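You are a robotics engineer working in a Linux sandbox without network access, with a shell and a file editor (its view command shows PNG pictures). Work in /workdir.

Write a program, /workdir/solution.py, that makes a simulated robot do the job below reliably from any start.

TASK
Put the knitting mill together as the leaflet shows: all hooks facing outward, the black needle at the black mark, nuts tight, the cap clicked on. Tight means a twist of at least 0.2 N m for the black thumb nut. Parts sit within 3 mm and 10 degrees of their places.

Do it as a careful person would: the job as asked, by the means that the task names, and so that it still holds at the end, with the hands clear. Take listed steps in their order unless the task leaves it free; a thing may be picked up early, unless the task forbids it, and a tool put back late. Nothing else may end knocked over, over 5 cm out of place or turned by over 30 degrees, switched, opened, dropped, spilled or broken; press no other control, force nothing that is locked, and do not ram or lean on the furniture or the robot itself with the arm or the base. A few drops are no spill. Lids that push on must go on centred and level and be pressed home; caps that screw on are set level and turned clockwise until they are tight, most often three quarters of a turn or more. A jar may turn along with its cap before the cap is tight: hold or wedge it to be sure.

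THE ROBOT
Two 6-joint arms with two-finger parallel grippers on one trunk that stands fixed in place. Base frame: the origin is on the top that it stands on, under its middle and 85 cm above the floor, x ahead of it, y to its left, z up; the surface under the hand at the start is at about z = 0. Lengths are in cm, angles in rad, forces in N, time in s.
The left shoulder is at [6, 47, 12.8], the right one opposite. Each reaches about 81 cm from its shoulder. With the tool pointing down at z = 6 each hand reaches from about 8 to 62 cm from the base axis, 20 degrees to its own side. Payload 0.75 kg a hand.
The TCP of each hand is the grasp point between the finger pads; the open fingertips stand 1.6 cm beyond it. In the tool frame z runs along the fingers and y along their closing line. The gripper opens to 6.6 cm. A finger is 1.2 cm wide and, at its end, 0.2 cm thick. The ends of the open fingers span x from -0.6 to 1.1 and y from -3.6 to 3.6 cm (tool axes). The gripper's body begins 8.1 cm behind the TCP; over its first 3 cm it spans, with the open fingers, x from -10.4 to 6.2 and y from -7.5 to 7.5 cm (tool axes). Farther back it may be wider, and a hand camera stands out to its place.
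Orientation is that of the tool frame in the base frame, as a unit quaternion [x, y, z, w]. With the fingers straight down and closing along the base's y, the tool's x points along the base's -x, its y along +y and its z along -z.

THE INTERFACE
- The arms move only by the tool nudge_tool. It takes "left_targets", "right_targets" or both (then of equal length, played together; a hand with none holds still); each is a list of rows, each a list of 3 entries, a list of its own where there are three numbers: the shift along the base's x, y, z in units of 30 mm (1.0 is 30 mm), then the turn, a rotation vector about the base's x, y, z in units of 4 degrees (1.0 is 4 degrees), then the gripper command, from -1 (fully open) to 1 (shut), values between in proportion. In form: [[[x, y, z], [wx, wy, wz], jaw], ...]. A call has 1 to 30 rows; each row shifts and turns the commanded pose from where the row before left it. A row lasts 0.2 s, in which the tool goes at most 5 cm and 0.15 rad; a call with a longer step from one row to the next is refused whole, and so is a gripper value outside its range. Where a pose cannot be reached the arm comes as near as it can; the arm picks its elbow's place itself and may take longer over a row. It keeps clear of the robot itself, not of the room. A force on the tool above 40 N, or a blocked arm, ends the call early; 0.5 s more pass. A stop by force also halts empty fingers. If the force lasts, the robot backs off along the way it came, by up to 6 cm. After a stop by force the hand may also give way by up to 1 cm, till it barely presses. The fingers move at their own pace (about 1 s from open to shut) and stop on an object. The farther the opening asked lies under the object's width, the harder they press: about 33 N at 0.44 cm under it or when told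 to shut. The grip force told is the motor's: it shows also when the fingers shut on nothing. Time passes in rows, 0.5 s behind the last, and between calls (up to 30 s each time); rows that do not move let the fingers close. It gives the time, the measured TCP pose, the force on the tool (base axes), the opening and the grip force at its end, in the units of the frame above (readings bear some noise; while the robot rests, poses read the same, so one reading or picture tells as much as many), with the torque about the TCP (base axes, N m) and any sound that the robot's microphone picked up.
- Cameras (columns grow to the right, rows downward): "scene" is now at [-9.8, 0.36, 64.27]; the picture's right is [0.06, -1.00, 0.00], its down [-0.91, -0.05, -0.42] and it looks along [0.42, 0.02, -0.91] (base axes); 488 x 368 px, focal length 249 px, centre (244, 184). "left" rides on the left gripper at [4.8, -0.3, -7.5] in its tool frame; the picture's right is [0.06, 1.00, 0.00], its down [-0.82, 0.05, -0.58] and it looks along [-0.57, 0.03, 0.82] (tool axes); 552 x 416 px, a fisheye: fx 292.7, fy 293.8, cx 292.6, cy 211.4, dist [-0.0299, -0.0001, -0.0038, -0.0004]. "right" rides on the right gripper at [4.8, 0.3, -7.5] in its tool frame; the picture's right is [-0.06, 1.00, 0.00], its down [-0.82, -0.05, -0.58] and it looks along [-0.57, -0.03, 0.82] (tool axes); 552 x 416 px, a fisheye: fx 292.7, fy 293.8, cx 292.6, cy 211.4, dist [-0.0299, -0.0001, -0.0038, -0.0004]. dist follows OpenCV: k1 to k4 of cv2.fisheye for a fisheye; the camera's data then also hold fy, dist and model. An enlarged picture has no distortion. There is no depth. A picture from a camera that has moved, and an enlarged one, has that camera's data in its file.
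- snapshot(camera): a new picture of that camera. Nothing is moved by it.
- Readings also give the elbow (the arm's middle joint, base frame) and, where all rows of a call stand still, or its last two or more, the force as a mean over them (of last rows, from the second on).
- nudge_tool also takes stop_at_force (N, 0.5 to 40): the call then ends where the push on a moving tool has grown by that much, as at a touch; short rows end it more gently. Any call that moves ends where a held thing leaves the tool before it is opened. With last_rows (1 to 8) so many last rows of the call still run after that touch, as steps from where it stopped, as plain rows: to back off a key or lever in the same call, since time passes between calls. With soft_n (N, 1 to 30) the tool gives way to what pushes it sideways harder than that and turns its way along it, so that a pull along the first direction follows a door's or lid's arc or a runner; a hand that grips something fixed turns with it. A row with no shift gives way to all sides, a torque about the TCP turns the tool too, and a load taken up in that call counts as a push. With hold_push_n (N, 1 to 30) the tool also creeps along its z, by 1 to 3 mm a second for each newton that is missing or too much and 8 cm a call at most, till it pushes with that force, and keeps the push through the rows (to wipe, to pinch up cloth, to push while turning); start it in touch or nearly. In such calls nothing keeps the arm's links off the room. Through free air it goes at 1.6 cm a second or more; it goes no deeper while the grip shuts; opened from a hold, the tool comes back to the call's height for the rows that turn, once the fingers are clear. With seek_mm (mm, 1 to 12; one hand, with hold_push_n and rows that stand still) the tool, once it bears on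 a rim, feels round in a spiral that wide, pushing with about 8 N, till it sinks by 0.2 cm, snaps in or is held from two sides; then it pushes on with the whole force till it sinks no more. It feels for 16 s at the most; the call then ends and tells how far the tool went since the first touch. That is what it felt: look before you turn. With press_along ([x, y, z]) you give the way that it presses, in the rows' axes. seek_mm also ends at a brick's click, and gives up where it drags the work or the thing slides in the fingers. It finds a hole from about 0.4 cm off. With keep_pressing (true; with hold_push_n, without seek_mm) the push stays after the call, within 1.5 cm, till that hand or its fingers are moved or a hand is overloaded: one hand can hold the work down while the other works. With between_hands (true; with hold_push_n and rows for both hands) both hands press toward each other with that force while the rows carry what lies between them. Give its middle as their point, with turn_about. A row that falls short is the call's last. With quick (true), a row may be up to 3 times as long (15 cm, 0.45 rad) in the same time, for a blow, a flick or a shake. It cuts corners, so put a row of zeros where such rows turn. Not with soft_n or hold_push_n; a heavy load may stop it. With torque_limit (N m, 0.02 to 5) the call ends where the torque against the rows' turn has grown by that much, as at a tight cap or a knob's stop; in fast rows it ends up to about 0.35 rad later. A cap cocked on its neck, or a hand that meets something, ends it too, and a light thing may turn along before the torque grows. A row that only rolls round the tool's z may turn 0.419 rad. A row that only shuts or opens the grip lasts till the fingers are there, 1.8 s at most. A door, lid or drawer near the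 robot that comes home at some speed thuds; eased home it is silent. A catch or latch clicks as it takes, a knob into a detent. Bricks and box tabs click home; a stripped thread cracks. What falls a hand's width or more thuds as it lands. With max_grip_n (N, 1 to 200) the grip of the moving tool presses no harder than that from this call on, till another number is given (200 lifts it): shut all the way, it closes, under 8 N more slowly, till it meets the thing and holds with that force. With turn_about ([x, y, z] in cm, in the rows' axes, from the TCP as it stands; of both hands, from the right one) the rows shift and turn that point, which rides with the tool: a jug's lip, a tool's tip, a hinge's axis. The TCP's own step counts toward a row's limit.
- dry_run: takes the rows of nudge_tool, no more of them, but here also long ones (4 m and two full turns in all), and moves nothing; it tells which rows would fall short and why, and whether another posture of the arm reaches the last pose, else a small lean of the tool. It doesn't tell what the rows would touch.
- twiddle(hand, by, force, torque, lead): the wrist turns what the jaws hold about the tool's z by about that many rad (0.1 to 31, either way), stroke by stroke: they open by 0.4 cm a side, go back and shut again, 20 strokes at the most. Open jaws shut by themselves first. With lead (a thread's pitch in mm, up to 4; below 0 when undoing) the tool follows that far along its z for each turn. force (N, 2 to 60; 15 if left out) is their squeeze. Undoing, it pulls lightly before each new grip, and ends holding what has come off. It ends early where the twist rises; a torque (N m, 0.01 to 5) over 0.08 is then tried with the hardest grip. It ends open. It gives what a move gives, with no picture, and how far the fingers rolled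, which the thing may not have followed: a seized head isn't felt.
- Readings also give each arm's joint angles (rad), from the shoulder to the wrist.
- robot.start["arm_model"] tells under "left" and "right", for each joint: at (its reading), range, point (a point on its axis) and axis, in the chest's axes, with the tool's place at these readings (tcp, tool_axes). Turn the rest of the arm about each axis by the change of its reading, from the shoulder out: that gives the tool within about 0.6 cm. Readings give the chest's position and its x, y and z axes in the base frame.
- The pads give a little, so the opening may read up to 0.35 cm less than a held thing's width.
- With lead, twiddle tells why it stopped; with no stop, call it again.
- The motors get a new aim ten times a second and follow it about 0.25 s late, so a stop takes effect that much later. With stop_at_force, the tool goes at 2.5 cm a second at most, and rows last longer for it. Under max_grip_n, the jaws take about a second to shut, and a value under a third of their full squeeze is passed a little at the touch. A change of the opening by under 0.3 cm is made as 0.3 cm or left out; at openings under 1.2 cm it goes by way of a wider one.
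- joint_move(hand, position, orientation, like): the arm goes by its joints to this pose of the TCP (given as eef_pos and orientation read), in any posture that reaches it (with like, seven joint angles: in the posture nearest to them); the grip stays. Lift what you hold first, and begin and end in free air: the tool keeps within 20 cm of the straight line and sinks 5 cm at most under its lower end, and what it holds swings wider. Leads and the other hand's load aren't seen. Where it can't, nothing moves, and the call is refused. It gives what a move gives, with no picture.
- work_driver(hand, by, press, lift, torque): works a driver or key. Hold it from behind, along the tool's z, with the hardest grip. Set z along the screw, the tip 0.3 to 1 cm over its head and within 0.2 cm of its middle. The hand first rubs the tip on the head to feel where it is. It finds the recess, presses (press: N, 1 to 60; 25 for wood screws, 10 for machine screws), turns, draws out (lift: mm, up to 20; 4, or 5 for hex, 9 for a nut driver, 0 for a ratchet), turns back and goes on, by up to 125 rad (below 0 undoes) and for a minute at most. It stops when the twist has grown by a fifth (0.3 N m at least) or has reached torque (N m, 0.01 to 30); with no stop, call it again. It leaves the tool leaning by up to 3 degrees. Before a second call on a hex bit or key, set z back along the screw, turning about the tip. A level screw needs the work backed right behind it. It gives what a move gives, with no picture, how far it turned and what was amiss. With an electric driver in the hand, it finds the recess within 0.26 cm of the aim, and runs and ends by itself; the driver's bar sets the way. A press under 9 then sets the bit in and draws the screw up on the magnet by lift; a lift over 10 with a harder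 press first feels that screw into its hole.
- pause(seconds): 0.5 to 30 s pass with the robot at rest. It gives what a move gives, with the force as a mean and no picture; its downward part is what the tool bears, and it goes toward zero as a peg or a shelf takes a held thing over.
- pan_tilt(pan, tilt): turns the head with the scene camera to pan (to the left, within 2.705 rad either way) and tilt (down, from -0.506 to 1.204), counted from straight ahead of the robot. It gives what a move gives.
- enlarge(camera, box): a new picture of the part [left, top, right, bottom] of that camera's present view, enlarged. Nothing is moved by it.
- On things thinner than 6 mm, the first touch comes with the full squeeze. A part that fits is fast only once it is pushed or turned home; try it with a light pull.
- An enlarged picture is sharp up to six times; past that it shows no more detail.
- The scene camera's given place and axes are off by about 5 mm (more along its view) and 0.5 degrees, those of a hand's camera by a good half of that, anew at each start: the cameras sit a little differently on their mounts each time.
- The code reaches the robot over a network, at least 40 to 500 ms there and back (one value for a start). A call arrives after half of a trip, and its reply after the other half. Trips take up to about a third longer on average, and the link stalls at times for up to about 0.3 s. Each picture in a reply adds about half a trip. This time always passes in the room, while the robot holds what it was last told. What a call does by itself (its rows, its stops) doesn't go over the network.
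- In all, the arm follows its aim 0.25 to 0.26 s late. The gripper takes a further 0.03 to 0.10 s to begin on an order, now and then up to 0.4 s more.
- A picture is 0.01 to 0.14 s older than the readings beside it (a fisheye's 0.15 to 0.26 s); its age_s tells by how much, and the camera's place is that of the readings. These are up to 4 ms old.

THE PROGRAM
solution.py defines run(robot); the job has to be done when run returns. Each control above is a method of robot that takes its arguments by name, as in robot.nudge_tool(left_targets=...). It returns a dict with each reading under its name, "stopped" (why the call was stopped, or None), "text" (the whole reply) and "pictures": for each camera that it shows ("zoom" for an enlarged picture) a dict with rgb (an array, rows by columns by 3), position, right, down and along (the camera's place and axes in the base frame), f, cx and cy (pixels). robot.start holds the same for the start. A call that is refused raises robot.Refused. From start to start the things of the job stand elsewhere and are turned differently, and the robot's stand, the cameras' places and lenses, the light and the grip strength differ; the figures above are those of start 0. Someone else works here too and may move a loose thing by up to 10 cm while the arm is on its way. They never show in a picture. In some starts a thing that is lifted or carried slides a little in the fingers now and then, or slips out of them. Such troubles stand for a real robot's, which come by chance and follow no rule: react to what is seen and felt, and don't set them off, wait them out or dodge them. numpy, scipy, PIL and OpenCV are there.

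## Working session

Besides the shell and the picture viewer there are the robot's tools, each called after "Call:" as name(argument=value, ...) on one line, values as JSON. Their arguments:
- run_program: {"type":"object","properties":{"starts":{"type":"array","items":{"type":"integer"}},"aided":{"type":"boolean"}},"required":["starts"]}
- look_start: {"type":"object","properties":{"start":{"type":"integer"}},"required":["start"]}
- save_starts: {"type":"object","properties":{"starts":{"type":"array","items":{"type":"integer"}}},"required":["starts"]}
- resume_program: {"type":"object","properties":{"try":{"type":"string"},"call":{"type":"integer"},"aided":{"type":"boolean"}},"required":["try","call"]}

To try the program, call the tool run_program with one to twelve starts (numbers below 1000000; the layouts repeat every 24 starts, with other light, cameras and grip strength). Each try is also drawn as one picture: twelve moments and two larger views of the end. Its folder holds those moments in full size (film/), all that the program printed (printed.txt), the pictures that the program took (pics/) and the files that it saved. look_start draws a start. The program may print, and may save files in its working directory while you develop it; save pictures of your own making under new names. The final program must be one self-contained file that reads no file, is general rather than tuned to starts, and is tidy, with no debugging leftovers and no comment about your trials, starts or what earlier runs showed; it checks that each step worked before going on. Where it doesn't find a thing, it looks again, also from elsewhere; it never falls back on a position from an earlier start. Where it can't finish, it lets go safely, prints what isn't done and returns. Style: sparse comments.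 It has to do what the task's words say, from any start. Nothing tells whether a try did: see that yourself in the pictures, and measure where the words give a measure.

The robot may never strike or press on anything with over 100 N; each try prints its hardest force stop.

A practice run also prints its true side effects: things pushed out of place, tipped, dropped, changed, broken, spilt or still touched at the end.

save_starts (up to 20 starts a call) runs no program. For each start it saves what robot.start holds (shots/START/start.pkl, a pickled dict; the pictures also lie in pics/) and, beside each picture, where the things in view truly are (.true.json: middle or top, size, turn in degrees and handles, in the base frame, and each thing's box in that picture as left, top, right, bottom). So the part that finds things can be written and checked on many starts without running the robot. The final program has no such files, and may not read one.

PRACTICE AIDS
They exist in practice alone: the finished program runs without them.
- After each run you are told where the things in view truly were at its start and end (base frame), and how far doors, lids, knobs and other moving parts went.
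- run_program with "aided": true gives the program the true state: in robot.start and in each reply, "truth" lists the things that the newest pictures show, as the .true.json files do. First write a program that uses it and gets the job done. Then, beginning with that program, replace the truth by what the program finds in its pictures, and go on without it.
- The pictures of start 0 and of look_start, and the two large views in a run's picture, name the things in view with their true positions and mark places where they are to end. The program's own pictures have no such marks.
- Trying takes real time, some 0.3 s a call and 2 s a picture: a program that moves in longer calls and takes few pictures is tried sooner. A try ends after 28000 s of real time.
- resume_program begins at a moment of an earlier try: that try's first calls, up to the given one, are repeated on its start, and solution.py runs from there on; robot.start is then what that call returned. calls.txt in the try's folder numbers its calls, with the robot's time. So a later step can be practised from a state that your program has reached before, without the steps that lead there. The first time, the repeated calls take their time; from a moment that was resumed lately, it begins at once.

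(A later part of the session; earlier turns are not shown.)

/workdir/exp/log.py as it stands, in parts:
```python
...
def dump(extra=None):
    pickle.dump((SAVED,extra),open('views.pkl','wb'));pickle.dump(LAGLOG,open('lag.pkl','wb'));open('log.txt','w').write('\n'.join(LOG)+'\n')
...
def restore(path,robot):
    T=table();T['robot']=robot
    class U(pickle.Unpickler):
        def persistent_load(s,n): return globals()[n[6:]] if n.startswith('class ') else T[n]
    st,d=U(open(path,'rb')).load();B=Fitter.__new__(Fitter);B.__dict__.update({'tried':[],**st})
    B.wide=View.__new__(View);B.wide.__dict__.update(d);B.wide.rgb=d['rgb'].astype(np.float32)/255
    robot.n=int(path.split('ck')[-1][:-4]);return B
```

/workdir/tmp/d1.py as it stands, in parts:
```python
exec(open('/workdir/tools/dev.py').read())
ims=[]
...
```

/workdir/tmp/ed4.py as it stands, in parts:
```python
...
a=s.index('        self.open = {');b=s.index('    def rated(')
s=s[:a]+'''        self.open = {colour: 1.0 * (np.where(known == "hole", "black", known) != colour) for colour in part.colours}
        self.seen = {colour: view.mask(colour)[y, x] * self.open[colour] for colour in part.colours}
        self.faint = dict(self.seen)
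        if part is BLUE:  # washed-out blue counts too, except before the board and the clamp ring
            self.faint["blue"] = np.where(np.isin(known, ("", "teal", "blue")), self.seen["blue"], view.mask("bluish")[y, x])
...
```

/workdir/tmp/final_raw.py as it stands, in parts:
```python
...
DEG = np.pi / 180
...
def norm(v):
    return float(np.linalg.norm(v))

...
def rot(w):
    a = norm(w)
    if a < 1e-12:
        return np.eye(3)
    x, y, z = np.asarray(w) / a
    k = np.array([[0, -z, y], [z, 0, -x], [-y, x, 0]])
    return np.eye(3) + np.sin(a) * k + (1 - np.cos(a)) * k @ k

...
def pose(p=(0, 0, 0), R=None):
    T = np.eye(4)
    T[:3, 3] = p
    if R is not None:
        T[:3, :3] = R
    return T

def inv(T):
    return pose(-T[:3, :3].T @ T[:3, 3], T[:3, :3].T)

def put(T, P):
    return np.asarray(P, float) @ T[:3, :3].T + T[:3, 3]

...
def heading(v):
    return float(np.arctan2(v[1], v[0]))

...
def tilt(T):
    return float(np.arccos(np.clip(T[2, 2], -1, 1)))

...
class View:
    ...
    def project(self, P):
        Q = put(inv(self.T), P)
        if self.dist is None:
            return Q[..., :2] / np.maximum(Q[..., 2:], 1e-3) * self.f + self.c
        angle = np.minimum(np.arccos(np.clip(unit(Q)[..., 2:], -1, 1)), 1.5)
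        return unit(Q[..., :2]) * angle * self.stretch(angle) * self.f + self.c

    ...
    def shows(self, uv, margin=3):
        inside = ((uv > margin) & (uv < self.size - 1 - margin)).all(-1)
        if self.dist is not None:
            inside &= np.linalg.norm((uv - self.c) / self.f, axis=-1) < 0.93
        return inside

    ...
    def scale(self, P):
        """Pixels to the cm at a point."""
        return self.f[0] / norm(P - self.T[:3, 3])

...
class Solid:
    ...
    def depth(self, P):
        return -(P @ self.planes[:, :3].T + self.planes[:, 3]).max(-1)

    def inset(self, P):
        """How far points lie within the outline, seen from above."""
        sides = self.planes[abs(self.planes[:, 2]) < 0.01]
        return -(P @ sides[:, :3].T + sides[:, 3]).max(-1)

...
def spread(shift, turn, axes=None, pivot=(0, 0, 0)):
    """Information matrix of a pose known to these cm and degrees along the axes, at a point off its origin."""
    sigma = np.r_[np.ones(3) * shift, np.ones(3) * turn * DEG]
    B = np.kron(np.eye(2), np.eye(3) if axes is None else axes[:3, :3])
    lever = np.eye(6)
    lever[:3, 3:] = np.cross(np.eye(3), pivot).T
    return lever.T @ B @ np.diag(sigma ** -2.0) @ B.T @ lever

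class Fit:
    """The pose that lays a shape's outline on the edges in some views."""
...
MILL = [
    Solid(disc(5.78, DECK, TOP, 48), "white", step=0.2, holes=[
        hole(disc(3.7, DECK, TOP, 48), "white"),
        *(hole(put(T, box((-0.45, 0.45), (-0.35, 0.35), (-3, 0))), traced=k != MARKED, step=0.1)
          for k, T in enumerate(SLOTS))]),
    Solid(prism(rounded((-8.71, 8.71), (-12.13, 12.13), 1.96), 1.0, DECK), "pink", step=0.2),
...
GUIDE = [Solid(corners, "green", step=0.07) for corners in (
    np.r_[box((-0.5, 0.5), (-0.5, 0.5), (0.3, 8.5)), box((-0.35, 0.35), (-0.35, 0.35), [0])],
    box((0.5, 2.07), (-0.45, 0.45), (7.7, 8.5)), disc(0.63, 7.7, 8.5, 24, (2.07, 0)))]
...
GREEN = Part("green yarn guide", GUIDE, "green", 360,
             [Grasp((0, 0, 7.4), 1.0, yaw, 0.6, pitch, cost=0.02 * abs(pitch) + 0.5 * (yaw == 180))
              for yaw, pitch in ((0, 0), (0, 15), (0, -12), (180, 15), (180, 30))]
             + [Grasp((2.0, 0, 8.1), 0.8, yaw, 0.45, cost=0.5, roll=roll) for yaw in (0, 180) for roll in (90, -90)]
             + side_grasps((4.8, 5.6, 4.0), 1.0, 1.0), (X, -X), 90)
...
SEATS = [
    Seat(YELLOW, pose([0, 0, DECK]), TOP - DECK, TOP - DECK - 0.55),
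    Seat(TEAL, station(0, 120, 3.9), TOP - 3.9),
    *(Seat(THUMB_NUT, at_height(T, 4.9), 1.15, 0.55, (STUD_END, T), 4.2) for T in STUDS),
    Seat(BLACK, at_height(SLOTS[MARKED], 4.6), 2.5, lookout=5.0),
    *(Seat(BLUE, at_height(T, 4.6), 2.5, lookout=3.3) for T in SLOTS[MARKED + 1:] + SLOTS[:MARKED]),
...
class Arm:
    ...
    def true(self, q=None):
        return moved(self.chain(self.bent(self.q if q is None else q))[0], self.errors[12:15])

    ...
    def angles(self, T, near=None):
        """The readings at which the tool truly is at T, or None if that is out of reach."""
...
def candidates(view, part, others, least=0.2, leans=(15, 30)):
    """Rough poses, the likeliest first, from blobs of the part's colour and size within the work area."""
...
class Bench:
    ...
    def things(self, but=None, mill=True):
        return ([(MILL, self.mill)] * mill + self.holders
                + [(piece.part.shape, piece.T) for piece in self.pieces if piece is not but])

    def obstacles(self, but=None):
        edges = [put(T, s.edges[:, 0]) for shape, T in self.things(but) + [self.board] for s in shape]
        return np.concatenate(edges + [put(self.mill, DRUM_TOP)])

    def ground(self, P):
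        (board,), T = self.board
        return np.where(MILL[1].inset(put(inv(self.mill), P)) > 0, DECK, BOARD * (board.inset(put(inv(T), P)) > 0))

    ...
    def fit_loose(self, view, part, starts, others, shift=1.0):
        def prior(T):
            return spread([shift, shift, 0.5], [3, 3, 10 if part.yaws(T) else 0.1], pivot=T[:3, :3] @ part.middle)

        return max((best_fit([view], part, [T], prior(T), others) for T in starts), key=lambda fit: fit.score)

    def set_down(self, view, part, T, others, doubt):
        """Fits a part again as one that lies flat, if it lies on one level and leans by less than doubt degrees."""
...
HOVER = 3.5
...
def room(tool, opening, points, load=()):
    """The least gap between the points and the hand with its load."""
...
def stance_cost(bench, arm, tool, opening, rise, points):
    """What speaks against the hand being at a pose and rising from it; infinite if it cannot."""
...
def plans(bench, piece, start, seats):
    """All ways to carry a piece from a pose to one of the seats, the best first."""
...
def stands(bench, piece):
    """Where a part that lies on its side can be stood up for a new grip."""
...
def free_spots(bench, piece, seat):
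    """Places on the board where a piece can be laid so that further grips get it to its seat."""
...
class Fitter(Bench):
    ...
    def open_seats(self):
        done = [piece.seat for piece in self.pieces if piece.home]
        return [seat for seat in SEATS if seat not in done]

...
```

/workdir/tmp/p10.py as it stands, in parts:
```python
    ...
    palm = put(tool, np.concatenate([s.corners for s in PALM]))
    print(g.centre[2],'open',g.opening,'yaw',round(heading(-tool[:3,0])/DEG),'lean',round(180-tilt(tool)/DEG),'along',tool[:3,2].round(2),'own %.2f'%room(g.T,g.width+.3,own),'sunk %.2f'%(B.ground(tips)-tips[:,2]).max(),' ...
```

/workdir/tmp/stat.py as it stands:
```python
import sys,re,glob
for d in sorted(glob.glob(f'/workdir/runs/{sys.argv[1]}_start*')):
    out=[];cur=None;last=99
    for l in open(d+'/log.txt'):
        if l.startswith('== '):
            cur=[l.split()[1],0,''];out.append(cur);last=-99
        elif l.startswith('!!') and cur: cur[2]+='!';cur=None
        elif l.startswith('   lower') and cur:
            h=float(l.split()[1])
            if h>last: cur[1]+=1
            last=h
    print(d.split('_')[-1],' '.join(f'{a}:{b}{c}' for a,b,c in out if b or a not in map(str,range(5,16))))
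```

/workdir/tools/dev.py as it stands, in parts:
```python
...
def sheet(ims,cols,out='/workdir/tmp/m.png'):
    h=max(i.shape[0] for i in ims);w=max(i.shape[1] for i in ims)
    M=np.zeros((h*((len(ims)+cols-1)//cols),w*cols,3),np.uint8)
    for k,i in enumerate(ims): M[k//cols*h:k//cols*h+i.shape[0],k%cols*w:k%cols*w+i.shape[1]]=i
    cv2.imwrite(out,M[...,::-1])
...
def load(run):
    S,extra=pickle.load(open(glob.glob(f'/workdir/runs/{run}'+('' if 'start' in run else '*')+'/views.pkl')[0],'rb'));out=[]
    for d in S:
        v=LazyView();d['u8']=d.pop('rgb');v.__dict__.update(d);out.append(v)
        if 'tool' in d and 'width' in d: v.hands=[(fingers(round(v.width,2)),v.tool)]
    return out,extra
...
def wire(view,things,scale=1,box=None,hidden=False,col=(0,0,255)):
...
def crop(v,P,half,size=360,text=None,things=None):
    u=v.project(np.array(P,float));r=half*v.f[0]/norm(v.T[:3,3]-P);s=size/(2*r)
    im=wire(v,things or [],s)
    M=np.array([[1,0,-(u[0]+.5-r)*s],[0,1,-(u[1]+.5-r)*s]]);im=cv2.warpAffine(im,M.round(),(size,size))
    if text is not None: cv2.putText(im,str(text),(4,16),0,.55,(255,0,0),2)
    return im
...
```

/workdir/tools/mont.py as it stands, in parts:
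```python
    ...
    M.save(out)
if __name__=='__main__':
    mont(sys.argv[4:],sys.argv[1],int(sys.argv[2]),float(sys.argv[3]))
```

View /workdir/runs/053_start46/film.png

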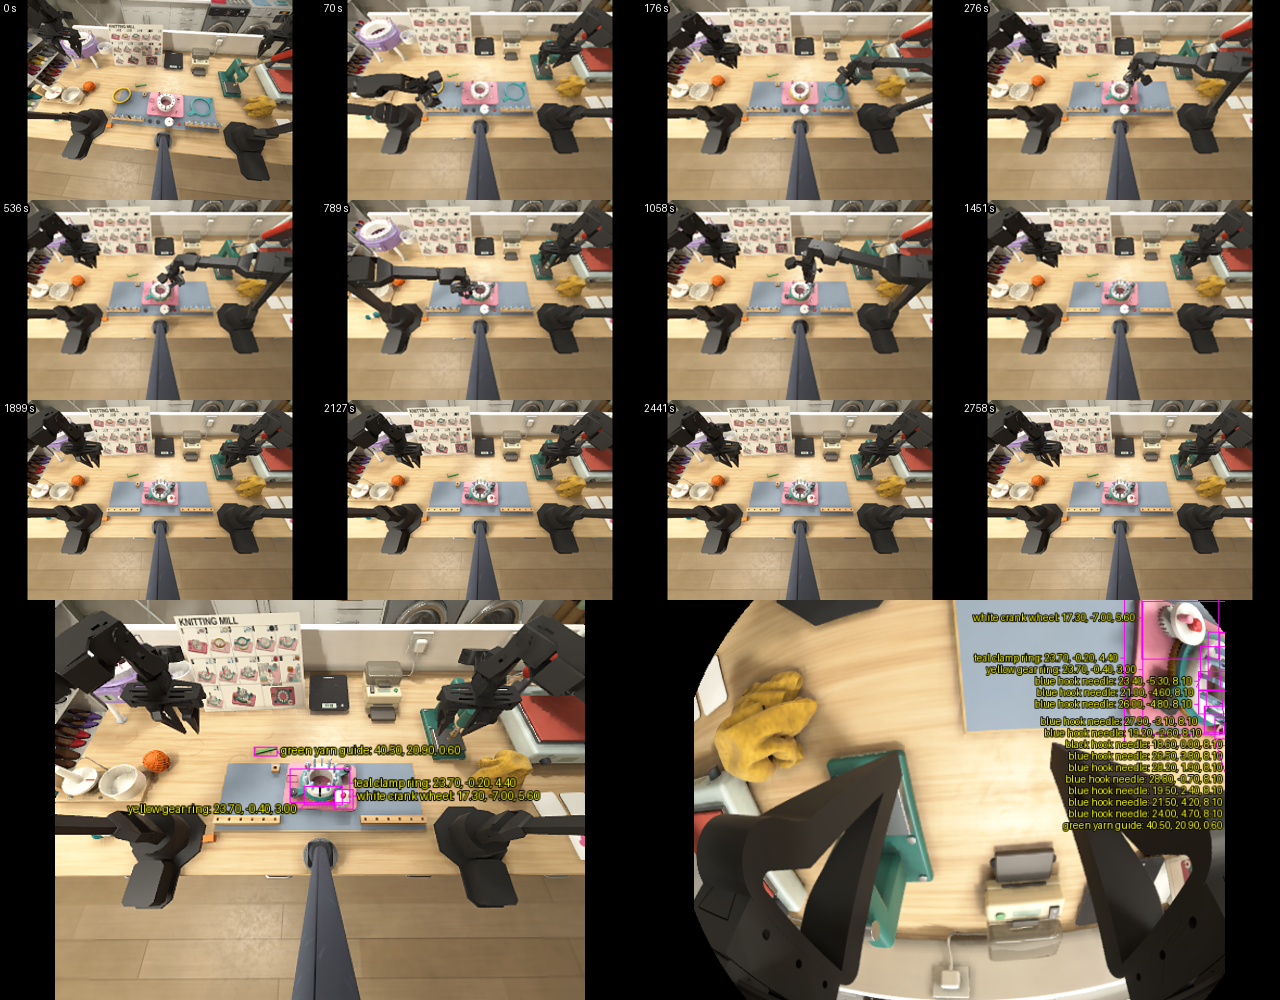

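```bash
cd /workdir && python3 - <<'P'
import json,glob,numpy as np,cv2
from PIL import Image
exec(open('tools/dev.py').read())
def pic(f):
    d=json.load(open(f[:-4]+'.json'));d['rgb']=np.array(Image.open(f).convert('RGB'));return d
ims=[]
for run in ('053_start22','053_start46'):
    c=[]
    for f in sorted(glob.glob(f'runs/{run}/pics/*.png'),key=lambda f:int(f.split('/')[-1].split('_')[0])):
        d=json.load(open(f[:-4]+'.json'))
        if not c and 0: print(d)
        d['rgb']=np.zeros((416,552,3),np.uint8) if 'scene' not in f else np.zeros((368,488,3),np.uint8)
        try: v=View(d)
        except Exception as e: print(f,d);break
        P=np.array([5.7,34.2,1.0]);uv=v.project(P)
        if v.shows(uv,10) and put(inv(v.T),P)[2]>0: c.append((v.scale(P),f,tuple(v.T[:3,3].round(0))))
    seen=set();c.sort(reverse=True);k=0
    for s,f,p in c:
        key=(tuple(np.round(np.array(p)/4)),)
        if key in seen: continue
        seen.add(key);v=View(pic(f));ims.append(crop(v,P,6,320,f.split('/')[-1]));print(run,f,round(s,1),p);k+=1
        if k==4: break
sheet(ims,4)
P
```

```text
053_start22 runs/053_start22/pics/1095_zoom.png 24.4 (np.float64(39.0), np.float64(-9.0), np.float64(27.0))
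053_start22 runs/053_start22/pics/959_zoom.png 24.2 (np.float64(40.0), np.float64(-9.0), np.float64(26.0))
053_start22 runs/053_start22/pics/972_zoom.png 18.9 (np.float64(-10.0), np.float64(0.0), np.float64(64.0))
053_start22 runs/053_start22/pics/385_right.png 5.9 (np.float64(19.0), np.float64(-7.0), np.float64(24.0))
053_start46 runs/053_start46/pics/1191_zoom.png 70.6 (np.float64(4.0), np.float64(34.0), np.float64(15.0))
053_start46 runs/053_start46/pics/1038_zoom.png 68.4 (np.float64(4.0), np.float64(37.0), np.float64(14.0))
053_start46 runs/053_start46/pics/1727_zoom.png 24.4 (np.float64(39.0), np.float64(-9.0), np.float64(27.0))
053_start46 runs/053_start46/pics/1412_zoom.png 24.2 (np.float64(39.0), np.float64(-9.0), np.float64(26.0))
```

View /workdir/tmp/m.png

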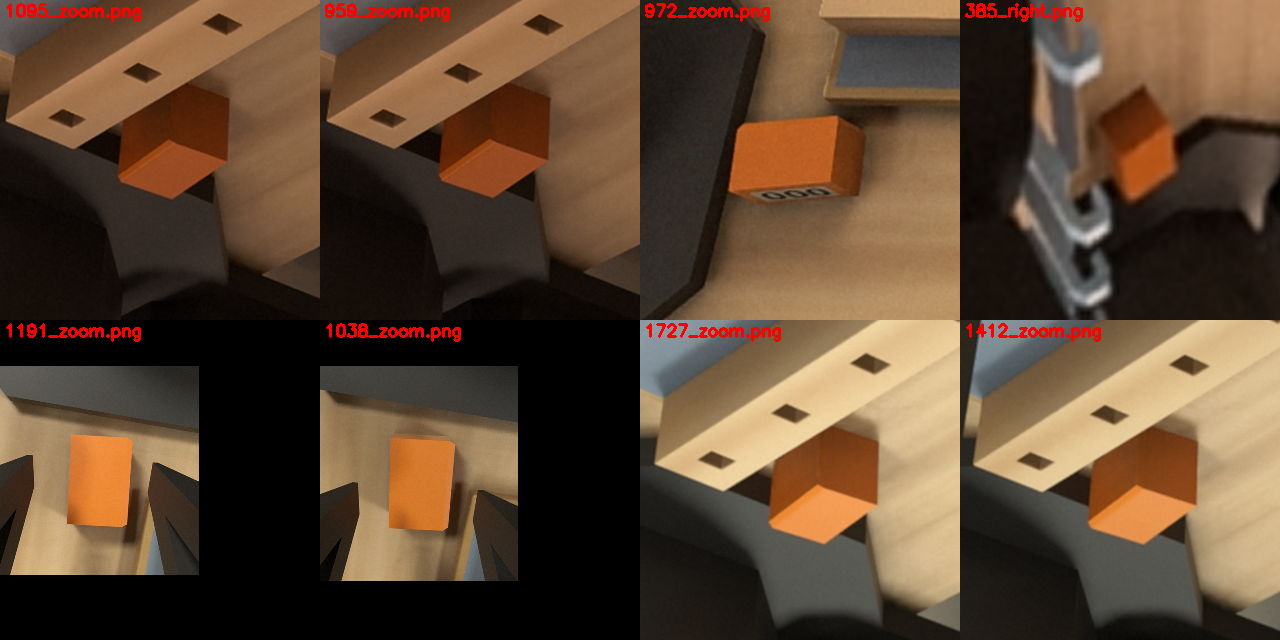

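Call:
save_starts(starts=[20,21,22,23])

```text
shots/20: start.pkl, pics/000_scene.true.json, pics/000_right.true.json, pics/000_left.true.json
shots/21: start.pkl, pics/000_scene.true.json, pics/000_right.true.json, pics/000_left.true.json
shots/22: start.pkl, pics/000_scene.true.json, pics/000_right.true.json, pics/000_left.true.json
shots/23: start.pkl, pics/000_scene.true.json, pics/000_right.true.json, pics/000_left.true.json
```

```bash
cd /workdir && python3 - <<'P'
import json,glob
for n in range(24):
    out={}
    for f in glob.glob(f'shots/{n}/pics/*.true.json'):
        d=json.load(open(f));d=d.get('things',d) if isinstance(d,dict) else d
        for t in d:
            if any(k in t['name'] for k in('yellow gear','guide','counter','cap')): out[t['name'][:6]]=(t.get('centre',t.get('middle')),t.get('turn_deg',t.get('turn')),t.get('size'))
    print(n,' | '.join('%s %s %s'%(k,v[0],v[1]) for k,v in sorted(out.items())))
print(t)
P
ls runs/052_start88; grep -n "checkpoint" src/*.py; cat tmp/sum.sh
```

```text
0 green  [19.4, 24.0, 1.5] None | yellow [32.4, 31.1, 1.4] None
1 green  [36.3, 14.9, 1.2] None | yellow [29.7, 35.4, 1.3] None
2 green  [28.4, 17.2, 1.5] None | yellow [27.2, 29.3, 1.6] None
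3 green  [40.2, 20.8, 0.6] None | orange [3.3, 13.5, 1.1] None | yellow [23.3, 29.5, 1.6] None
4 green  [21.2, 24.6, 1.5] None | yellow [31.6, 26.0, 1.6] None
5 green  [19.3, 14.8, 1.5] None | yellow [26.3, 34.4, 1.6] None
6 green  [35.4, 23.9, 1.2] None | orange [2.6, 29.2, 1.1] None | yellow [25.3, 36.7, 1.3] None
7 green  [24.6, 15.3, 1.5] None | yellow [22.8, 37.4, 1.3] None
8 green  [19.2, 17.4, 1.5] None | yellow [33.0, 32.5, 1.3] None
9 green  [27.0, 20.9, 1.5] None | orange [1.1, 33.2, 1.1] None | yellow [24.7, 36.7, 1.3] None
10 green  [35.3, -7.6, 1.2] None | orange [2.1, 19.2, 1.1] None | yellow [29.9, 29.2, 1.6] None
11 green  [39.1, 19.5, 0.6] None | yellow [27.4, 31.6, 1.6] None
12 green  [31.5, 15.8, 5.1] None | yellow [31.5, 31.3, 1.4] None
13 green  [36.1, 24.4, 1.1] None | orange [3.5, 16.2, 1.1] None | yellow [21.2, 31.2, 1.6] None
14 green  [21.5, 22.9, 1.5] None | yellow [34.6, 27.7, 1.5] None
15 green  [35.6, 24.7, 1.3] None | yellow [23.1, 29.5, 1.6] None
16 green  [36.8, 16.2, 1.2] None | yellow [24.8, 32.2, 1.6] None
17 green  [22.9, 19.0, 1.5] None | yellow [23.0, 32.1, 1.6] None
18 green  [35.6, 14.2, 0.8] None | yellow [32.4, 26.1, 1.6] None
19 green  [21.9, 17.2, 1.5] None | yellow [31.4, 29.2, 1.5] None
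20 green  [19.6, 14.8, 1.5] None | yellow [25.5, 34.8, 1.5] None
21 green  [28.3, 18.5, 1.5] None | yellow [23.6, 37.7, 1.3] None
22 green  [40.5, 20.9, 0.6] None | yellow [28.4, 32.4, 1.5] None
23 green  [34.5, 20.7, 1.1] None | yellow [31.7, 34.1, 1.3] None
{'name': 'green yarn guide', 'centre': [34.5, 20.7, 1.1], 'size': [3.2, 1.3, 8.5], 'yaw': 26.0, 'tilt': 97, 'foot_top_z': [-0.1, 2.3], 'box': [86, 79, 141, 118]}
calls.txt
ck193.pkl
ck278.pkl
ck301.pkl
ck326.pkl
ck347.pkl
ck368.pkl
ck392.pkl
ck415.pkl
ck439.pkl
ck463.pkl
ck47.pkl
ck490.pkl
ck513.pkl
ck542.pkl
ck567.pkl
ck597.pkl
ck639.pkl
ck677.pkl
ck68.pkl
ck680.pkl
ck700.pkl
ck702.pkl
ck93.pkl
film
film.png
lag.pkl
log.txt
pics
printed.txt
solution.py
views.pkl
src/h_work.py:399:            checkpoint(self, SEATS.index(seat))  #D
#!/bin/bash
cd /workdir; python3 tmp/stat.py $1 | sed -E 's/ [0-9]+:1( |$)/ /g; s/ [0-9]+:1( |$)/ /g; s/ [0-9]+:1( |$)/ /g'
for d in runs/$1_start*; do echo "--- $d $(grep twist $d/log.txt | awk '{printf $2" "}') $(grep HEARD $d/log.txt | awk '{printf $2" "}') $(grep DONE $d/log.txt)"; grep -E '^!!|Error' $d/log.txt | cut -c1-150 | head -${2:-8}; done
```

```bash
cd /workdir && ls src; cat src/g_*.py | head -150; grep -n '#D$' src/*.py | cut -c1-220
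```

```text
a_geom.py
b_vision.py
c_kit.py
d_arm.py
e_find.py
f_bench.py
g_plan.py
h_work.py
# ---------------------------------------------------------------- planning

HOVER = 3.5


class Plan:
    """Which arm takes a piece by which grasp, where it lies and where it goes."""

    def __init__(self, cost, arm, piece, grasp, start, seat, turn):
        self.cost, self.arm, self.piece, self.grasp = cost, arm, piece, grasp
        self.start, self.seat, self.turn = start, seat, turn

    def repeats(self, other):
        off = gap(self.start @ self.grasp.T, other.start @ other.grasp.T)
        return self.arm is other.arm and norm(off[:3]) < 1 and norm(off[3:]) < 10 * DEG


def room(tool, opening, points, load=()):
    """The least gap between the points and the hand with its load."""
    solids = [*fingers(round(opening, 1)), *PALM, *load]
    lowest = min(put(tool, s.corners)[:, 2].min() for s in solids)
    local = put(inv(tool), points[points[:, 2] > lowest])
    gaps = [2.0]
    for solid in solids:
        near = local[((local > solid.corners.min(0) - 1) & (local < solid.corners.max(0) + 1)).all(1)]
        gaps += [-solid.depth(near).max()] if len(near) else []
    return min(gaps)


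def stance_cost(bench, arm, tool, opening, rise, points):
    """What speaks against the hand being at a pose and rising from it; infinite if it cannot."""
    if tool[2, 2] > -0.3 or abs(tool[2, 1]) > 0.72:
        return np.inf
    tips = put(tool, np.concatenate([s.corners for s in fingers(round(opening, 1))]))
    palm = put(tool, np.concatenate([s.corners for s in PALM]))
    sunk = (bench.ground(tips) - tips[:, 2]).max()
    if sunk > 0.35 or (palm[:, 2] - bench.ground(palm)).min() < 1.2:
        return np.inf
    gap_left = room(tool, opening, points)
    q = arm.angles(tool) if gap_left > -0.15 else None
    high = None if q is None else arm.angles(raised(tool, rise))
    if high is None:
        return np.inf
    margin = min((np.minimum(a - arm.limits[:, 0], arm.limits[:, 1] - a)).min() for a in (q, high))
    return (12 * max(0, 0.55 - gap_left) ** 2 + 15 * max(0, 0.1 - gap_left) + 8 * max(0, sunk)
            + 3 * max(0, 0.15 - margin) + 0.15 * abs(q[5]) + 4 * max(0, tool[2, 2] + 0.62) + 8 * tool[2, 1] ** 2
            + 0.4 * abs(q[3]) + 0.04 * max(0, norm(tool[:2, 3] - arm.points[0, :2]) - 42))


def plans(bench, piece, start, seats):
    """All ways to carry a piece from a pose to one of the seats, the best first."""
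    part, points, found = piece.part, bench.obstacles(piece), []
    own = np.concatenate([s.edges[:, 0] for s in part.shape])
    near = {seat: points[np.linalg.norm(points - put(T, part.middle), axis=1) < 24]
            for seat, T in [(None, start)] + [(seat, bench.mill @ seat.T) for seat in seats]}
    for grasp, arm in itertools.product(part.grasps, bench.arms):
        if room(grasp.T, grasp.width + grasp.play + 0.3, own) < -0.05 or (grasp.play and seats[0].entry):
            continue
        picks = sorted(((stance_cost(bench, arm, T @ grasp.T, grasp.opening, HOVER, near[None]), T)
                        for T in start @ part.turns), key=lambda pick: pick[0])
        if picks[0][0] == np.inf:
            continue
        places = []
        for seat, turn in itertools.product(seats, part.turns):
            tool = raised(bench.mill @ seat.T @ turn @ grasp.T, seat.release)
            rise = seat.entry + seat.lookout + 0.5 - seat.release
            places.append((seat.cost + stance_cost(bench, arm, tool, grasp.width + 0.7, rise, near[seat]), seat, turn))
        more, seat, turn = min(places, key=lambda place: place[0])
        found += [Plan(grasp.cost + cost + more, arm, piece, grasp, T, seat, turn)
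                  for cost, T in picks[:3] if cost + more < np.inf]
    for plan in found:
        plan.cost += 0.6 * sum(map(plan.repeats, bench.tried))
    return sorted(found, key=lambda plan: plan.cost)


def clearings(bench, piece, rest):
    """Poses, in the mill's frame, in which a piece can rest like that on an empty part of the board."""
    points = put(inv(bench.mill), bench.obstacles(piece))
    points = points[points[:, 2] > BOARD + 0.1, :2]
    rest = moved(rest, -put(rest, piece.part.middle) * [1, 1, 0])
    for xs, ys in ((range(-6, 6), range(18, 30)), (range(-6, 6), range(-29, -17)), (range(-14, -11), range(-4, 5))):
        free, x, y = max((np.linalg.norm(points - (x, y), axis=1).min(), x, y) for x in xs for y in ys)
        for yaw in range(0, piece.part.yaws(rest) or 1, 45) if free > piece.part.radius else ():
            yield pose([x, y, 0], rot(Z * yaw * DEG)) @ rest


def stands(bench, piece):
    """Where a part that lies on its side can be stood up for a new grip."""
    if piece.part is CRANK and tilt(piece.T) > 45 * DEG:
        return [Seat(CRANK, T, 0.0, 0.1, holder=None) for T in clearings(bench, piece, CRANK.rests[0])]
    if piece.part is GREEN and piece.holder is not MILL:
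        socket = SEATS[-1]
        return [Seat(GREEN, socket.T @ key, socket.entry, 0.0, socket.landmark, socket.lookout, cost=2)
                for key in GREEN.keys[1:]]
    if piece.part not in (BLUE, BLACK) or piece.holder is RACK:
        return []
    holes = [T @ pose([0, y, 0]) for shape, T in bench.holders if shape is RACK for y in RACK_HOLES]
    empty = [T for T in holes if all(norm(other.T[:3, 3] - T[:3, 3]) > 1 for other in bench.pieces)]
    return [Seat(piece.part, inv(bench.mill) @ T @ key, 2.0, cost=2, holder=RACK)
            for T in empty for key in piece.part.keys]


def free_spots(bench, piece, seat):
    """Places on the board where a piece can be laid so that further grips get it to its seat."""
    rest = max(piece.part.rests, key=lambda rest: rest[2, :3] @ piece.T[2, :3])
    if piece.part in (BLUE, BLACK, GREEN) and rest is piece.part.rests[0]:
        return []  # it would topple
    goals = [seat] + stands(bench, piece)
    return [Seat(piece.part, T, 0.0, 0.1, cost=3 + plan.cost, holder=None) for T in clearings(bench, piece, rest)
            for plan in plans(bench, piece, bench.mill @ T, goals)[:1]]


src/b_vision.py:284:        self.found = found  #D
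src/d_arm.py:58:        LAGLOG.append((self.side, "anchor", self.q, self.reply["text"][-300:]))  #D
src/d_arm.py:163:            self.reply.get("heard") and say("   HEARD", self.reply["heard"])  #D
src/d_arm.py:186:        LAGLOG.append((self.side, self.q, qs, self.aim, way, driven, free))  #D
src/d_arm.py:189:        LAGLOG[-1] += (self.q,)  #D
src/d_arm.py:211:            say("    sink", height, (miss * 10).round(1).tolist(), rel(T, self.true())[3:])  #D
src/f_bench.py:43:        keep(view, "scene")  #D
src/f_bench.py:72:                say("  low route")  #D
src/f_bench.py:130:            say("  track %.2f" % fit.share, rel(self.mill, fit.T))  #D
src/f_bench.py:143:            say("  review", piece.part.name, "%.2f %.2f" % (fit.cover, fit.score), wrel(piece.T, fit.T))  #D
src/f_bench.py:158:            say("  rack %.2f" % fit.share, fit.T[:2, 3], "".join(p.name[2] for p, _ in needles))  #D
src/f_bench.py:165:        for p in self.pieces: p.holder is None and say(p.part.name, rel(self.mill @ pose([-24, 0, 0]), p.T))  #D
src/f_bench.py:188:                say("  spot", part.name, "%.2f" % fit.score, put(fit.T, part.middle))  #D
src/f_bench.py:228:        say("   mill %.2f n %d" % (fit.share, fit.count), rel(self.mill, fit.T))  #D
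src/f_bench.py:251:            keep(view, "calib", arm)  #D
src/f_bench.py:256:        say("  gain", arm.gain, self.gain)  #D
src/h_work.py:37:                    say("  meets robot")  #D
src/h_work.py:49:        say("   margin", [round(float(fit.score - r.score), 2) for r in rivals])  #D
src/h_work.py:67:                say("  leaning %.2f against %.2f" % (rival.score, fit.score))  #D
src/h_work.py:72:                say("  rival %.2f against %.2f" % (rival.score, fit.score))  #D
src/h_work.py:75:        say("  inspect %.2f %.2f %.2f" % (fit.score, fit.share, fit.cover), wrel(T, fit.T))  #D
src/h_work.py:93:        say("  at grasp", wrel(tool, arm.true()))  #D
src/h_work.py:97:        say("  width", width, wrel(tool, arm.true()))  #D
src/h_work.py:123:        say("  in hand %.2f %.2f" % (fit.score, fit.share), rel(T, fit.T), "slid %.2f" % slid.score, rel(T, slid.T), "width", plan.arm.width)  #D
src/h_work.py:133:        keep(views[0], "wide", arm, mill=self.mill, T0=arm.true() @ self.held)  #D
src/h_work.py:147:            say("   landmark %.2f" % clarity, shift * 10)  #D
src/h_work.py:148:            keep(views[-1], "landmark", arm, T0=piece.T, mill=mill, seat=piece.part.name, L=mill @ T)  #D
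src/h_work.py:159:            say("   lower %.2f" % height, wrel(end, arm.true() @ self.held), arm.reply[arm.side + "_wrist_force"], sounds(arm))  #D
src/h_work.py:171:            say("  wiggle", turn, way)  #D
src/h_work.py:195:            keep(arm.look(put(end, disc(1, seat.entry, seat.entry, 8)), 3), "stuck", arm, T0=arm.true() @ self.held, mill=end @ inv(seat.T @ plan.turn))  #D
src/h_work.py:227:                say("   press", force, wrel(tool, arm.true()), arm.reply[arm.side + "_wrist_force"])  #D
src/h_work.py:254:        say("  check %.2f %.2f %.2f" % (fit.score, fit.share, fit.cover), wrel(piece.T, fit.T))  #D
src/h_work.py:271:        say("  centre %.2f %.2f %.2f" % (fit.score, fit.share, fit.cover), wrel(T, fit.T), wrel(tool, fit.T)[:2])  #D
src/h_work.py:298:            self.st(arm, "roll %.1f" % piece.turned, tool)  #D
src/h_work.py:310:        tool = arm.true()  #D
src/h_work.py:314:            self.st(arm, "fine", tool)  #D
src/h_work.py:322:        say("  twist %.2f drag %.2f" % (twist, np.mean(arm.drag)))  #D
src/h_work.py:340:    def st(self, arm, tag, tool):  #D
src/h_work.py:341:        say("    ", tag, "q6 %.3f lag %.3f" % (arm.q[5], arm.aim[5] - arm.q[5]), wrel(tool, arm.true())[:3], arm.reply[arm.side + "_wrist_force"], arm.reply[arm.side + "_torque"][2], arm.width, sounds(a
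src/h_work.py:350:            say("==", SEATS.index(seat), seat.part.name, arm.side, "cost %.2f" % plan.cost, "t", self.robot.t, "call", self.robot.n, "staged" * (plan.seat is not seat), "yaw/lean", [(round(heading(-T[:3
src/h_work.py:399:            checkpoint(self, SEATS.index(seat))  #D
src/h_work.py:410:                say("!!", __import__("sys").exc_info()[1], "t", self.robot.t, "call", self.robot.n, [sounds(a) for a in self.arms])  #D
```

```bash
cd /workdir && cat > tmp/q1.py <<'P'
import json,glob,time
from PIL import Image
exec(open('tools/dev.py').read())
exec(open('exp/log.py').read())
def say(*a): print(*a)
def keep(v,*a,**k): return v
def pic(f):
    d=json.load(open(f[:-4]+'.json'));d['rgb']=np.array(Image.open(f).convert('RGB'));return d
class R:
    n=0
    def __init__(s,files=()): s.files=list(files)
    def dry_run(s,**k): return dict(text='')
    def snapshot(s,**k): return {'pictures':{'scene':pic(s.files.pop(0))}}
    def enlarge(s,**k): return {'pictures':{'zoom':pic(s.files.pop(0))}}
def cks(run): return sorted(glob.glob(f'runs/{run}/ck*.pkl'),key=lambda f:int(f.split('ck')[-1][:-4]))
P
cat > tmp/q2.py <<'P'
exec(open('tmp/q1.py').read())
print(open('runs/052_start101/log.txt').read().split('== 18')[-1][:100]);print([l for l in open('runs/052_start101/log.txt') if l.startswith(('== 19','== 18','green'))])
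B=restore(cks('052_start101')[-2],R());print([s.part.name for s in B.open_seats()])
fs=[f'runs/053_start20/pics/{n}.png' for n in ('757_scene','758_zoom','759_zoom','760_zoom','761_zoom','762_zoom')]
V=[View(pic(f)) for f in fs]
fit=Fit([V[1]],MILL,B.mill,spread(1.5,1.5),[],(12,9,6,4,2.5,2));print(fit.share,fit.T[:3,3])
E=B.mill@inv(fit.T)
for v in V: v.T=E@v.T
g=[p for p in B.pieces if p.part is GREEN][0];print('old',g.T)
oth=B.things(g)
c=candidates(V[5],GREEN,oth);f=B.fit_loose(V[5],GREEN,c[0],oth);f=B.set_down(V[5],GREEN,f.T,oth,25);print(f.score,f.T,put(f.T,GREEN.middle))
pickle.dump(inv(B.mill)@f.T,open('tmp/guide20.pkl','wb'))
sheet([wire(V[5],[(GUIDE,f.T)]),wire(V[2],B.things(g)+[(GUIDE,f.T)])],2)
g.T=f.T
seat=SEATS[-1]
for nm,seats in (('direct',[seat]),('stands',stands(B,g)),('free',free_spots(B,g,seat))):
    t=time.time();P=plans(B,g,g.T,seats) if seats else [];print(nm,len(seats),len(P),[round(p.cost,1) for p in P[:5]],time.time()-t)
pts=B.obstacles(g)
for gr in GREEN.grasps:
    tool=g.T@gr.T
    if tool[2,2]<-0.3 and abs(tool[2,1])<.72: print(gr.centre,gr.opening,'lean %.0f'%(180-tilt(tool)/DEG),'yaw %.0f'%(heading(-tool[:3,0])/DEG),'room %.2f'%room(tool,gr.opening,pts),[(a.angles(tool) is not None,round(stance_cost(B,a,tool,gr.opening,HOVER,pts),1)) for a in B.arms]) if gr.opening>2.3 or gr.centre[0]>1 else 0
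P
python3 tmp/q2.py
```

```text
 orange row counter left cost 0.49 t 1079.9 call 627  yaw/lean [(-27, 0), (-92, 0)]
   [112 orange r
['green yarn guide [235.2 135.8  15.  -68.9 -69.4  67.2]\n', '== 18 orange row counter left cost 0.49 t 1079.9 call 627  yaw/lean [(-27, 0), (-92, 0)]\n', '== 19 green yarn guide left cost 6.04 t 1119.0 call 649 staged yaw/lean [(-91, 2), (88, 0)]\n', '== 19 green yarn guide left cost 2.01 t 1179.9 call 667  yaw/lean [(178, 50), (123, 40)]\n', 'green yarn guide [204.9 300.7  14.8 -70.4  67.3 -69.3]\n', '== 19 green yarn guide left cost 3.09 t 1256.7 call 710 staged yaw/lean [(-2, 40), (-147, 50)]\n', '== 19 green yarn guide left cost 1.72 t 1302.6 call 731  yaw/lean [(-57, 15), (33, 15)]\n']
['green yarn guide']
0.47678099881083397 [23.11  1.09  0.25]
old [[-0.01  0.01  1.   21.2 ]
 [-1.   -0.02 -0.01 30.53]
 [ 0.02 -1.    0.01  1.48]
 [ 0.    0.    0.    1.  ]]
0.9545871482913355 [[-0.24 -0.   -0.97 23.95]
 [ 0.97  0.04 -0.24 15.08]
 [ 0.04 -1.   -0.01  1.5 ]
 [ 0.    0.    0.    1.  ]] [19.56 15.12  1.51]
direct 1 0 [] 0.7604770660400391
stands 3 0 [] 0.7785673141479492
free 20 0 [] 0.7844178676605225
[2.  0.  8.1] 2.2 lean 3 yaw 104 room 0.63 [(False, inf), (False, inf)]
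[2.  0.  8.1] 2.2 lean 3 yaw -76 room -0.66 [(True, inf), (False, inf)]
[0.  0.  4.8] 2.4 lean 3 yaw -166 room -0.60 [(True, inf), (False, inf)]
[0.  0.  4.8] 2.4 lean 21 yaw -167 room -1.04 [(True, inf), (True, inf)]
[0.  0.  4.8] 2.4 lean 31 yaw -167 room -1.02 [(True, inf), (True, inf)]
[0.  0.  4.8] 2.4 lean 41 yaw -168 room -0.73 [(True, inf), (True, inf)]
[0.  0.  4.8] 2.4 lean 51 yaw -169 room 0.01 [(True, inf), (True, inf)]
[0.  0.  4.8] 2.4 lean 3 yaw 14 room -0.60 [(True, inf), (False, inf)]
[0.  0.  4.8] 2.4 lean 21 yaw 13 room -1.04 [(True, inf), (True, inf)]
[0.  0.  4.8] 2.4 lean 31 yaw 13 room -1.02 [(True, inf), (True, inf)]
[0.  0.  4.8] 2.4 lean 41 yaw 12 room -0.84 [(True, inf), (True, inf)]
[0.  0.  4.8] 2.4 lean 51 yaw 11 room -0.29 [(True, inf), (True, inf)]
[0.  0.  5.6] 2.4 lean 3 yaw -166 room -0.62 [(True, inf), (False, inf)]
[0.  0.  5.6] 2.4 lean 21 yaw -167 room -0.80 [(True, inf), (True, inf)]
[0.  0.  5.6] 2.4 lean 31 yaw -167 room -0.65 [(True, inf), (True, inf)]
[0.  0.  5.6] 2.4 lean 41 yaw -168 room -0.01 [(True, inf), (True, inf)]
[0.  0.  5.6] 2.4 lean 51 yaw -169 room -0.04 [(True, inf), (True, inf)]
[0.  0.  5.6] 2.4 lean 3 yaw 14 room -0.60 [(True, inf), (False, inf)]
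[0.  0.  5.6] 2.4 lean 21 yaw 13 room -0.80 [(True, inf), (True, inf)]
[0.  0.  5.6] 2.4 lean 31 yaw 13 room -0.65 [(True, inf), (True, inf)]
[0.  0.  5.6] 2.4 lean 41 yaw 12 room -0.35 [(True, inf), (True, inf)]
[0.  0.  5.6] 2.4 lean 51 yaw 11 room 0.11 [(True, inf), (True, inf)]
[0. 0. 4.] 2.4 lean 3 yaw -166 room -0.60 [(True, inf), (False, inf)]
[0. 0. 4.] 2.4 lean 21 yaw -167 room -1.27 [(True, inf), (True, inf)]
[0. 0. 4.] 2.4 lean 31 yaw -167 room -1.32 [(True, inf), (True, inf)]
[0. 0. 4.] 2.4 lean 41 yaw -168 room -1.24 [(True, inf), (True, inf)]
[0. 0. 4.] 2.4 lean 51 yaw -169 room -0.65 [(True, inf), (True, inf)]
[0. 0. 4.] 2.4 lean 3 yaw 14 room -0.60 [(True, inf), (False, inf)]
[0. 0. 4.] 2.4 lean 21 yaw 13 room -1.12 [(True, inf), (True, inf)]
[0. 0. 4.] 2.4 lean 31 yaw 13 room -1.32 [(True, inf), (True, inf)]
[0. 0. 4.] 2.4 lean 41 yaw 12 room -1.24 [(True, inf), (True, inf)]
[0. 0. 4.] 2.4 lean 51 yaw 11 room -0.94 [(True, inf), (True, inf)]
```

View /workdir/tmp/m.png

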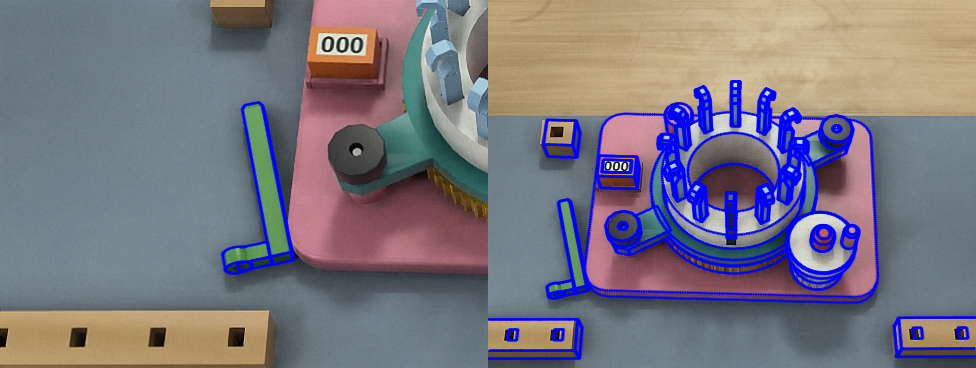

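```bash
cd /workdir && python3 - <<'P'
import glob,re
seen={}
for f in sorted(glob.glob('runs/04[6-9]_start*/log.txt')+glob.glob('runs/05[02]_start*/log.txt')):
    n=int(f.split('start')[1].split('/')[0])%24
    L=[l.strip() for l in open(f) if l.startswith(('red cap','orange row','green yarn','black thumb','white crank'))][:6]
    if len(L)>=5: seen[n]=L
for n in sorted(seen): print(n,' | '.join(re.sub(r'\s+',' ',l.split()[0][:3]+' '+l[l.index('['):]) for l in seen[n] if l.startswith(('red','ora','gre'))))
P
sed -n '/^class Grasp/,/^class Seat/p' src/c_kit.py | head -5; cat tmp/lean1.py | head -40
```

```text
0 red [110.9 -94.3 8.9 -0. -0.3 -0.1] | ora [ -1.8 259.5 -0.1 -0.5 0.2 156.8] | gre [237.7 237.4 15.1 -62.3 -78.6 76.3]
1 red [111.3 -94. 8.9 -0.2 -0.2 -0.4] | ora [ 2.2 205.6 -0.3 -0.1 -0.3 4.1] | gre [ 389.2 180.5 10.6 -23.8 -105.7 110.6]
2 red [111.2 -93.8 8.9 -0.2 -0.3 -0.1] | ora [ 38.2 251.9 -0.2 -0.5 -0. 107.9] | gre [258.6 135.8 14.5 -88.6 15.2 -17.6]
3 red [111.3 -94. 8.9 -0.2 -0.3 -0.2] | ora [ 32.8 134. -0.1 -0.8 -0.1 144.3] | gre [360.4 218. 5.3 -70.6 66.4 -70. ]
4 red [129.3 -78.1 9. -0.1 -0.2 -0.2] | ora [ 16.7 343.3 -0.1 -0.2 0.8 154.5] | gre [ 220.1 288.2 14.4 -5.5 124.6 -126.7]
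5 ora [ 20. 290.7 -0.1 -0.2 -0.1 153.6] | gre [235.2 135.8 15. -68.9 -69.4 67.2] | gre [204.9 300.7 14.8 -70.4 67.3 -69.3]
6 red [ 84.6 -115. 8.7 -1. -2.3 -0.1] | ora [ 26.1 290.7 -0.2 -0.5 -0.1 81. ] | gre [399.4 245.3 12.9 -53.3 -85.1 84.3]
7 red [ 30. -116.5 8.4 71. 65.9 66.1] | ora [ 20.8 128.8 -0.2 -0.2 -0.4 51.5] | gre [281.5 127.1 15.4 -77.8 -54.3 52.9]
8 red [111.1 -94.1 8.9 -0.2 -0.2 0. ] | ora [ 23. 303.8 -0.2 -0.6 -0.1 93.1] | gre [150. 159.1 14.7 -81.8 42.8 -44.3]
9 red [111. -94.3 9. -0.1 -0.1 0.2] | ora [ 11. 331.2 -0.1 -0.6 0.1 61. ] | gre [312.8 218.5 15.5 -53.4 -89.8 88.7]
10 red [111.1 -94.4 9. -0. -0.2 -0.1] | ora [ 21.1 191.6 -0. -0.3 0.4 118.5] | gre [ 364.7 -36.8 19.8 -24.6 -124.5 124.2]
11 red [ 92.2 -98. 8.9 -0.2 -0.5 -0.6] | ora [ 8.3 192.5 -0.2 -0.8 -0.1 78.5] | gre [360.6 165.4 5.4 -86.9 24. -26.3]
12 red [ 98.1 -106.5 9. -0.1 -0.2 0.2] | ora [ 8.4 253.3 -0. -0.1 0.6 123.7] | gre [304.7 158.5 9.1 0. 0.2 -0.6]
13 red [111.1 -94.2 9. -0.2 -0.1 -0.6] | ora [ 35.1 161.5 -0.1 -0.2 -0.2 16.3] | gre [405.7 248.9 4.4 -52.1 -79.1 86.7]
14 red [111.2 -94.2 8.9 -0.1 -0.3 -0.5] | gre [ 197.2 269.1 15. -37.2 104.7 -105.6]
15 red [ 86.5 -112. 8.8 -0.9 -2.5 0.3] | ora [ 36. 210.6 -0.1 -0.3 0.1 121.9] | gre [310.9 241.4 11.3 -82.1 51.7 -56.4]
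17 red [111.1 -94.1 9. -0. -0.1 -0. ] | ora [ -1.2 239.9 -0.1 -0.2 -0.1 13.2] | gre [197.8 220.9 15.2 -52.9 90.6 -91.5]
18 red [ 82.2 -111.2 8.9 -1. -1.1 0.3] | ora [ 18.9 163.3 -0.1 -0.1 0.2 119.6] | gre [363.6 99.8 5.9 -88.6 -13.5 14. ]
19 red [110.8 -94.3 9. -0.1 -0.2 -0.3] | ora [ 2.1 242.5 -0.1 -0.5 0. 34.1] | gre [201.2 131.3 14.7 -89.4 5.9 -7.6]
class Grasp:
    """The hand's pose in a part's frame: the pads meet at centre, and the fingertips go deep beyond it.

    A grasp with play meets the faces askew, so that the part may stay that much wider in it.
    """
exec(open('/workdir/tools/dev.py').read())
exec(open('/workdir/exp/log.py').read())
import time
class R: n=0
ims=[]
for run,ck,ids in (('036_start10',73,(26,28,31,59)),('036_start6',81,(28,30))):
    V,_=load(run);B=restore(f'runs/{run}/ck{ck}.pkl',R())
    for i in ids:
        v=V[i];t=time.time()
        C=candidates(v,YELLOW,B.things(),0.05)
        print(run,i,len(C),'%.1fs'%(time.time()-t))
        for st in C[:1]:
            f=B.fit_loose(v,YELLOW,st,B.things())
            g=B.set_down(v,YELLOW,f.T,B.things(),25)
            print('   starts',[(put(T,YELLOW.middle).round(1),round(tilt(T)/DEG)) for T in st],'\n   fit %.2f'%f.score,put(f.T,YELLOW.middle),tilt(f.T)/DEG,'down %.2f'%g.score,put(g.T,YELLOW.middle),tilt(g.T)/DEG)
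            ims.append(crop(v,put(g.T,YELLOW.middle),10,400,i,[(GEAR_RING,g.T)]))
sheet(ims,3)
```

```bash
cd /workdir && cat > tmp/q3.py <<'P'
exec(open('tmp/q1.py').read())
def say(*a): pass
B=restore(cks('052_start101')[-2],R())
g=[p for p in B.pieces if p.part is GREEN][0]
pts=B.obstacles(g)
dense=np.concatenate([s.edges[:,0] for s in GUIDE])
def hits(T):
    P=put(T,dense)
    if (B.ground(P)-P[:,2]).max()>0.02: return True
    L=put(inv(T),pts[np.linalg.norm(pts-put(T,GREEN.middle),axis=1)<5.5])
    return len(L) and max(s.depth(L).max() for s in GUIDE)>0
def samples(n,seed=0):
    rng=np.random.default_rng(seed);out=[]
    while len(out)<n:
        foot=np.array([rng.uniform(15,41),rng.uniform(8,28),0])
        if MILL[1].inset(put(inv(B.mill),foot))>-0.8: continue
        foot[2]=B.ground(foot[None])[0]+0.62
        yaw,roll=rng.uniform(0,360),rng.choice([-90,90])
        at=lambda a:pose(foot,rot(Z*yaw*DEG)@rot(Y*(90-a)*DEG)@rot(Z*roll*DEG))
        if hits(at(80)): continue
        a=40
        if hits(at(a)): continue
        while a>-8 and not hits(at(a-1)): a-=1
        if a<30: out.append((at(a),a))
    return out
if __name__=='__main__':
    S=samples(300);pickle.dump(S,open('tmp/guides.pkl','wb'))
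P
python3 tmp/q3.py; cat > tmp/q4.py <<'P'
__name__='x';exec(open('tmp/q3.py').read())
S=pickle.load(open('tmp/guides.pkl','rb'))+[(B.mill@pickle.load(open('tmp/guide20.pkl','rb')),0)]
own=np.concatenate([s.edges[:,0] for s in GUIDE])
G=[gr for gr in GREEN.grasps if room(gr.T,gr.width+gr.play+0.3,own)>=-0.05]
print(len(GREEN.grasps),len(G))
res=[]
for T,a in S:
    near=pts[np.linalg.norm(pts-put(T,GREEN.middle),axis=1)<24];best=(np.inf,None)
    for gr in sorted(G,key=lambda gr:gr.cost):
        if gr.cost>best[0] or best[0]<1.5: break
        for arm in B.arms:
            c=gr.cost+stance_cost(B,arm,T@gr.T,gr.opening,HOVER,near)
            if c<best[0]: best=(c,gr)
    res.append(best[0])
    if best[0]>4 or T is S[-1][0]: print('%.1f'%best[0],T[:3,3].round(1),put(T,8.5*Z).round(1),a,best[1] and (best[1].centre,best[1].opening,best[1].play))
res=np.array(res);print([(k,int((res>k).sum())) for k in (2,4,6,9,99)],len(res))
P
time python3 tmp/q4.py
```

```text
249 241
inf [23.9 15.1  1.5] [15.7 13.   1.4] 0 None
[(2, 2), (4, 1), (6, 1), (9, 1), (99, 1)] 301
real	0m25.637s
user	0m25.703s
sys	0m0.056s
```

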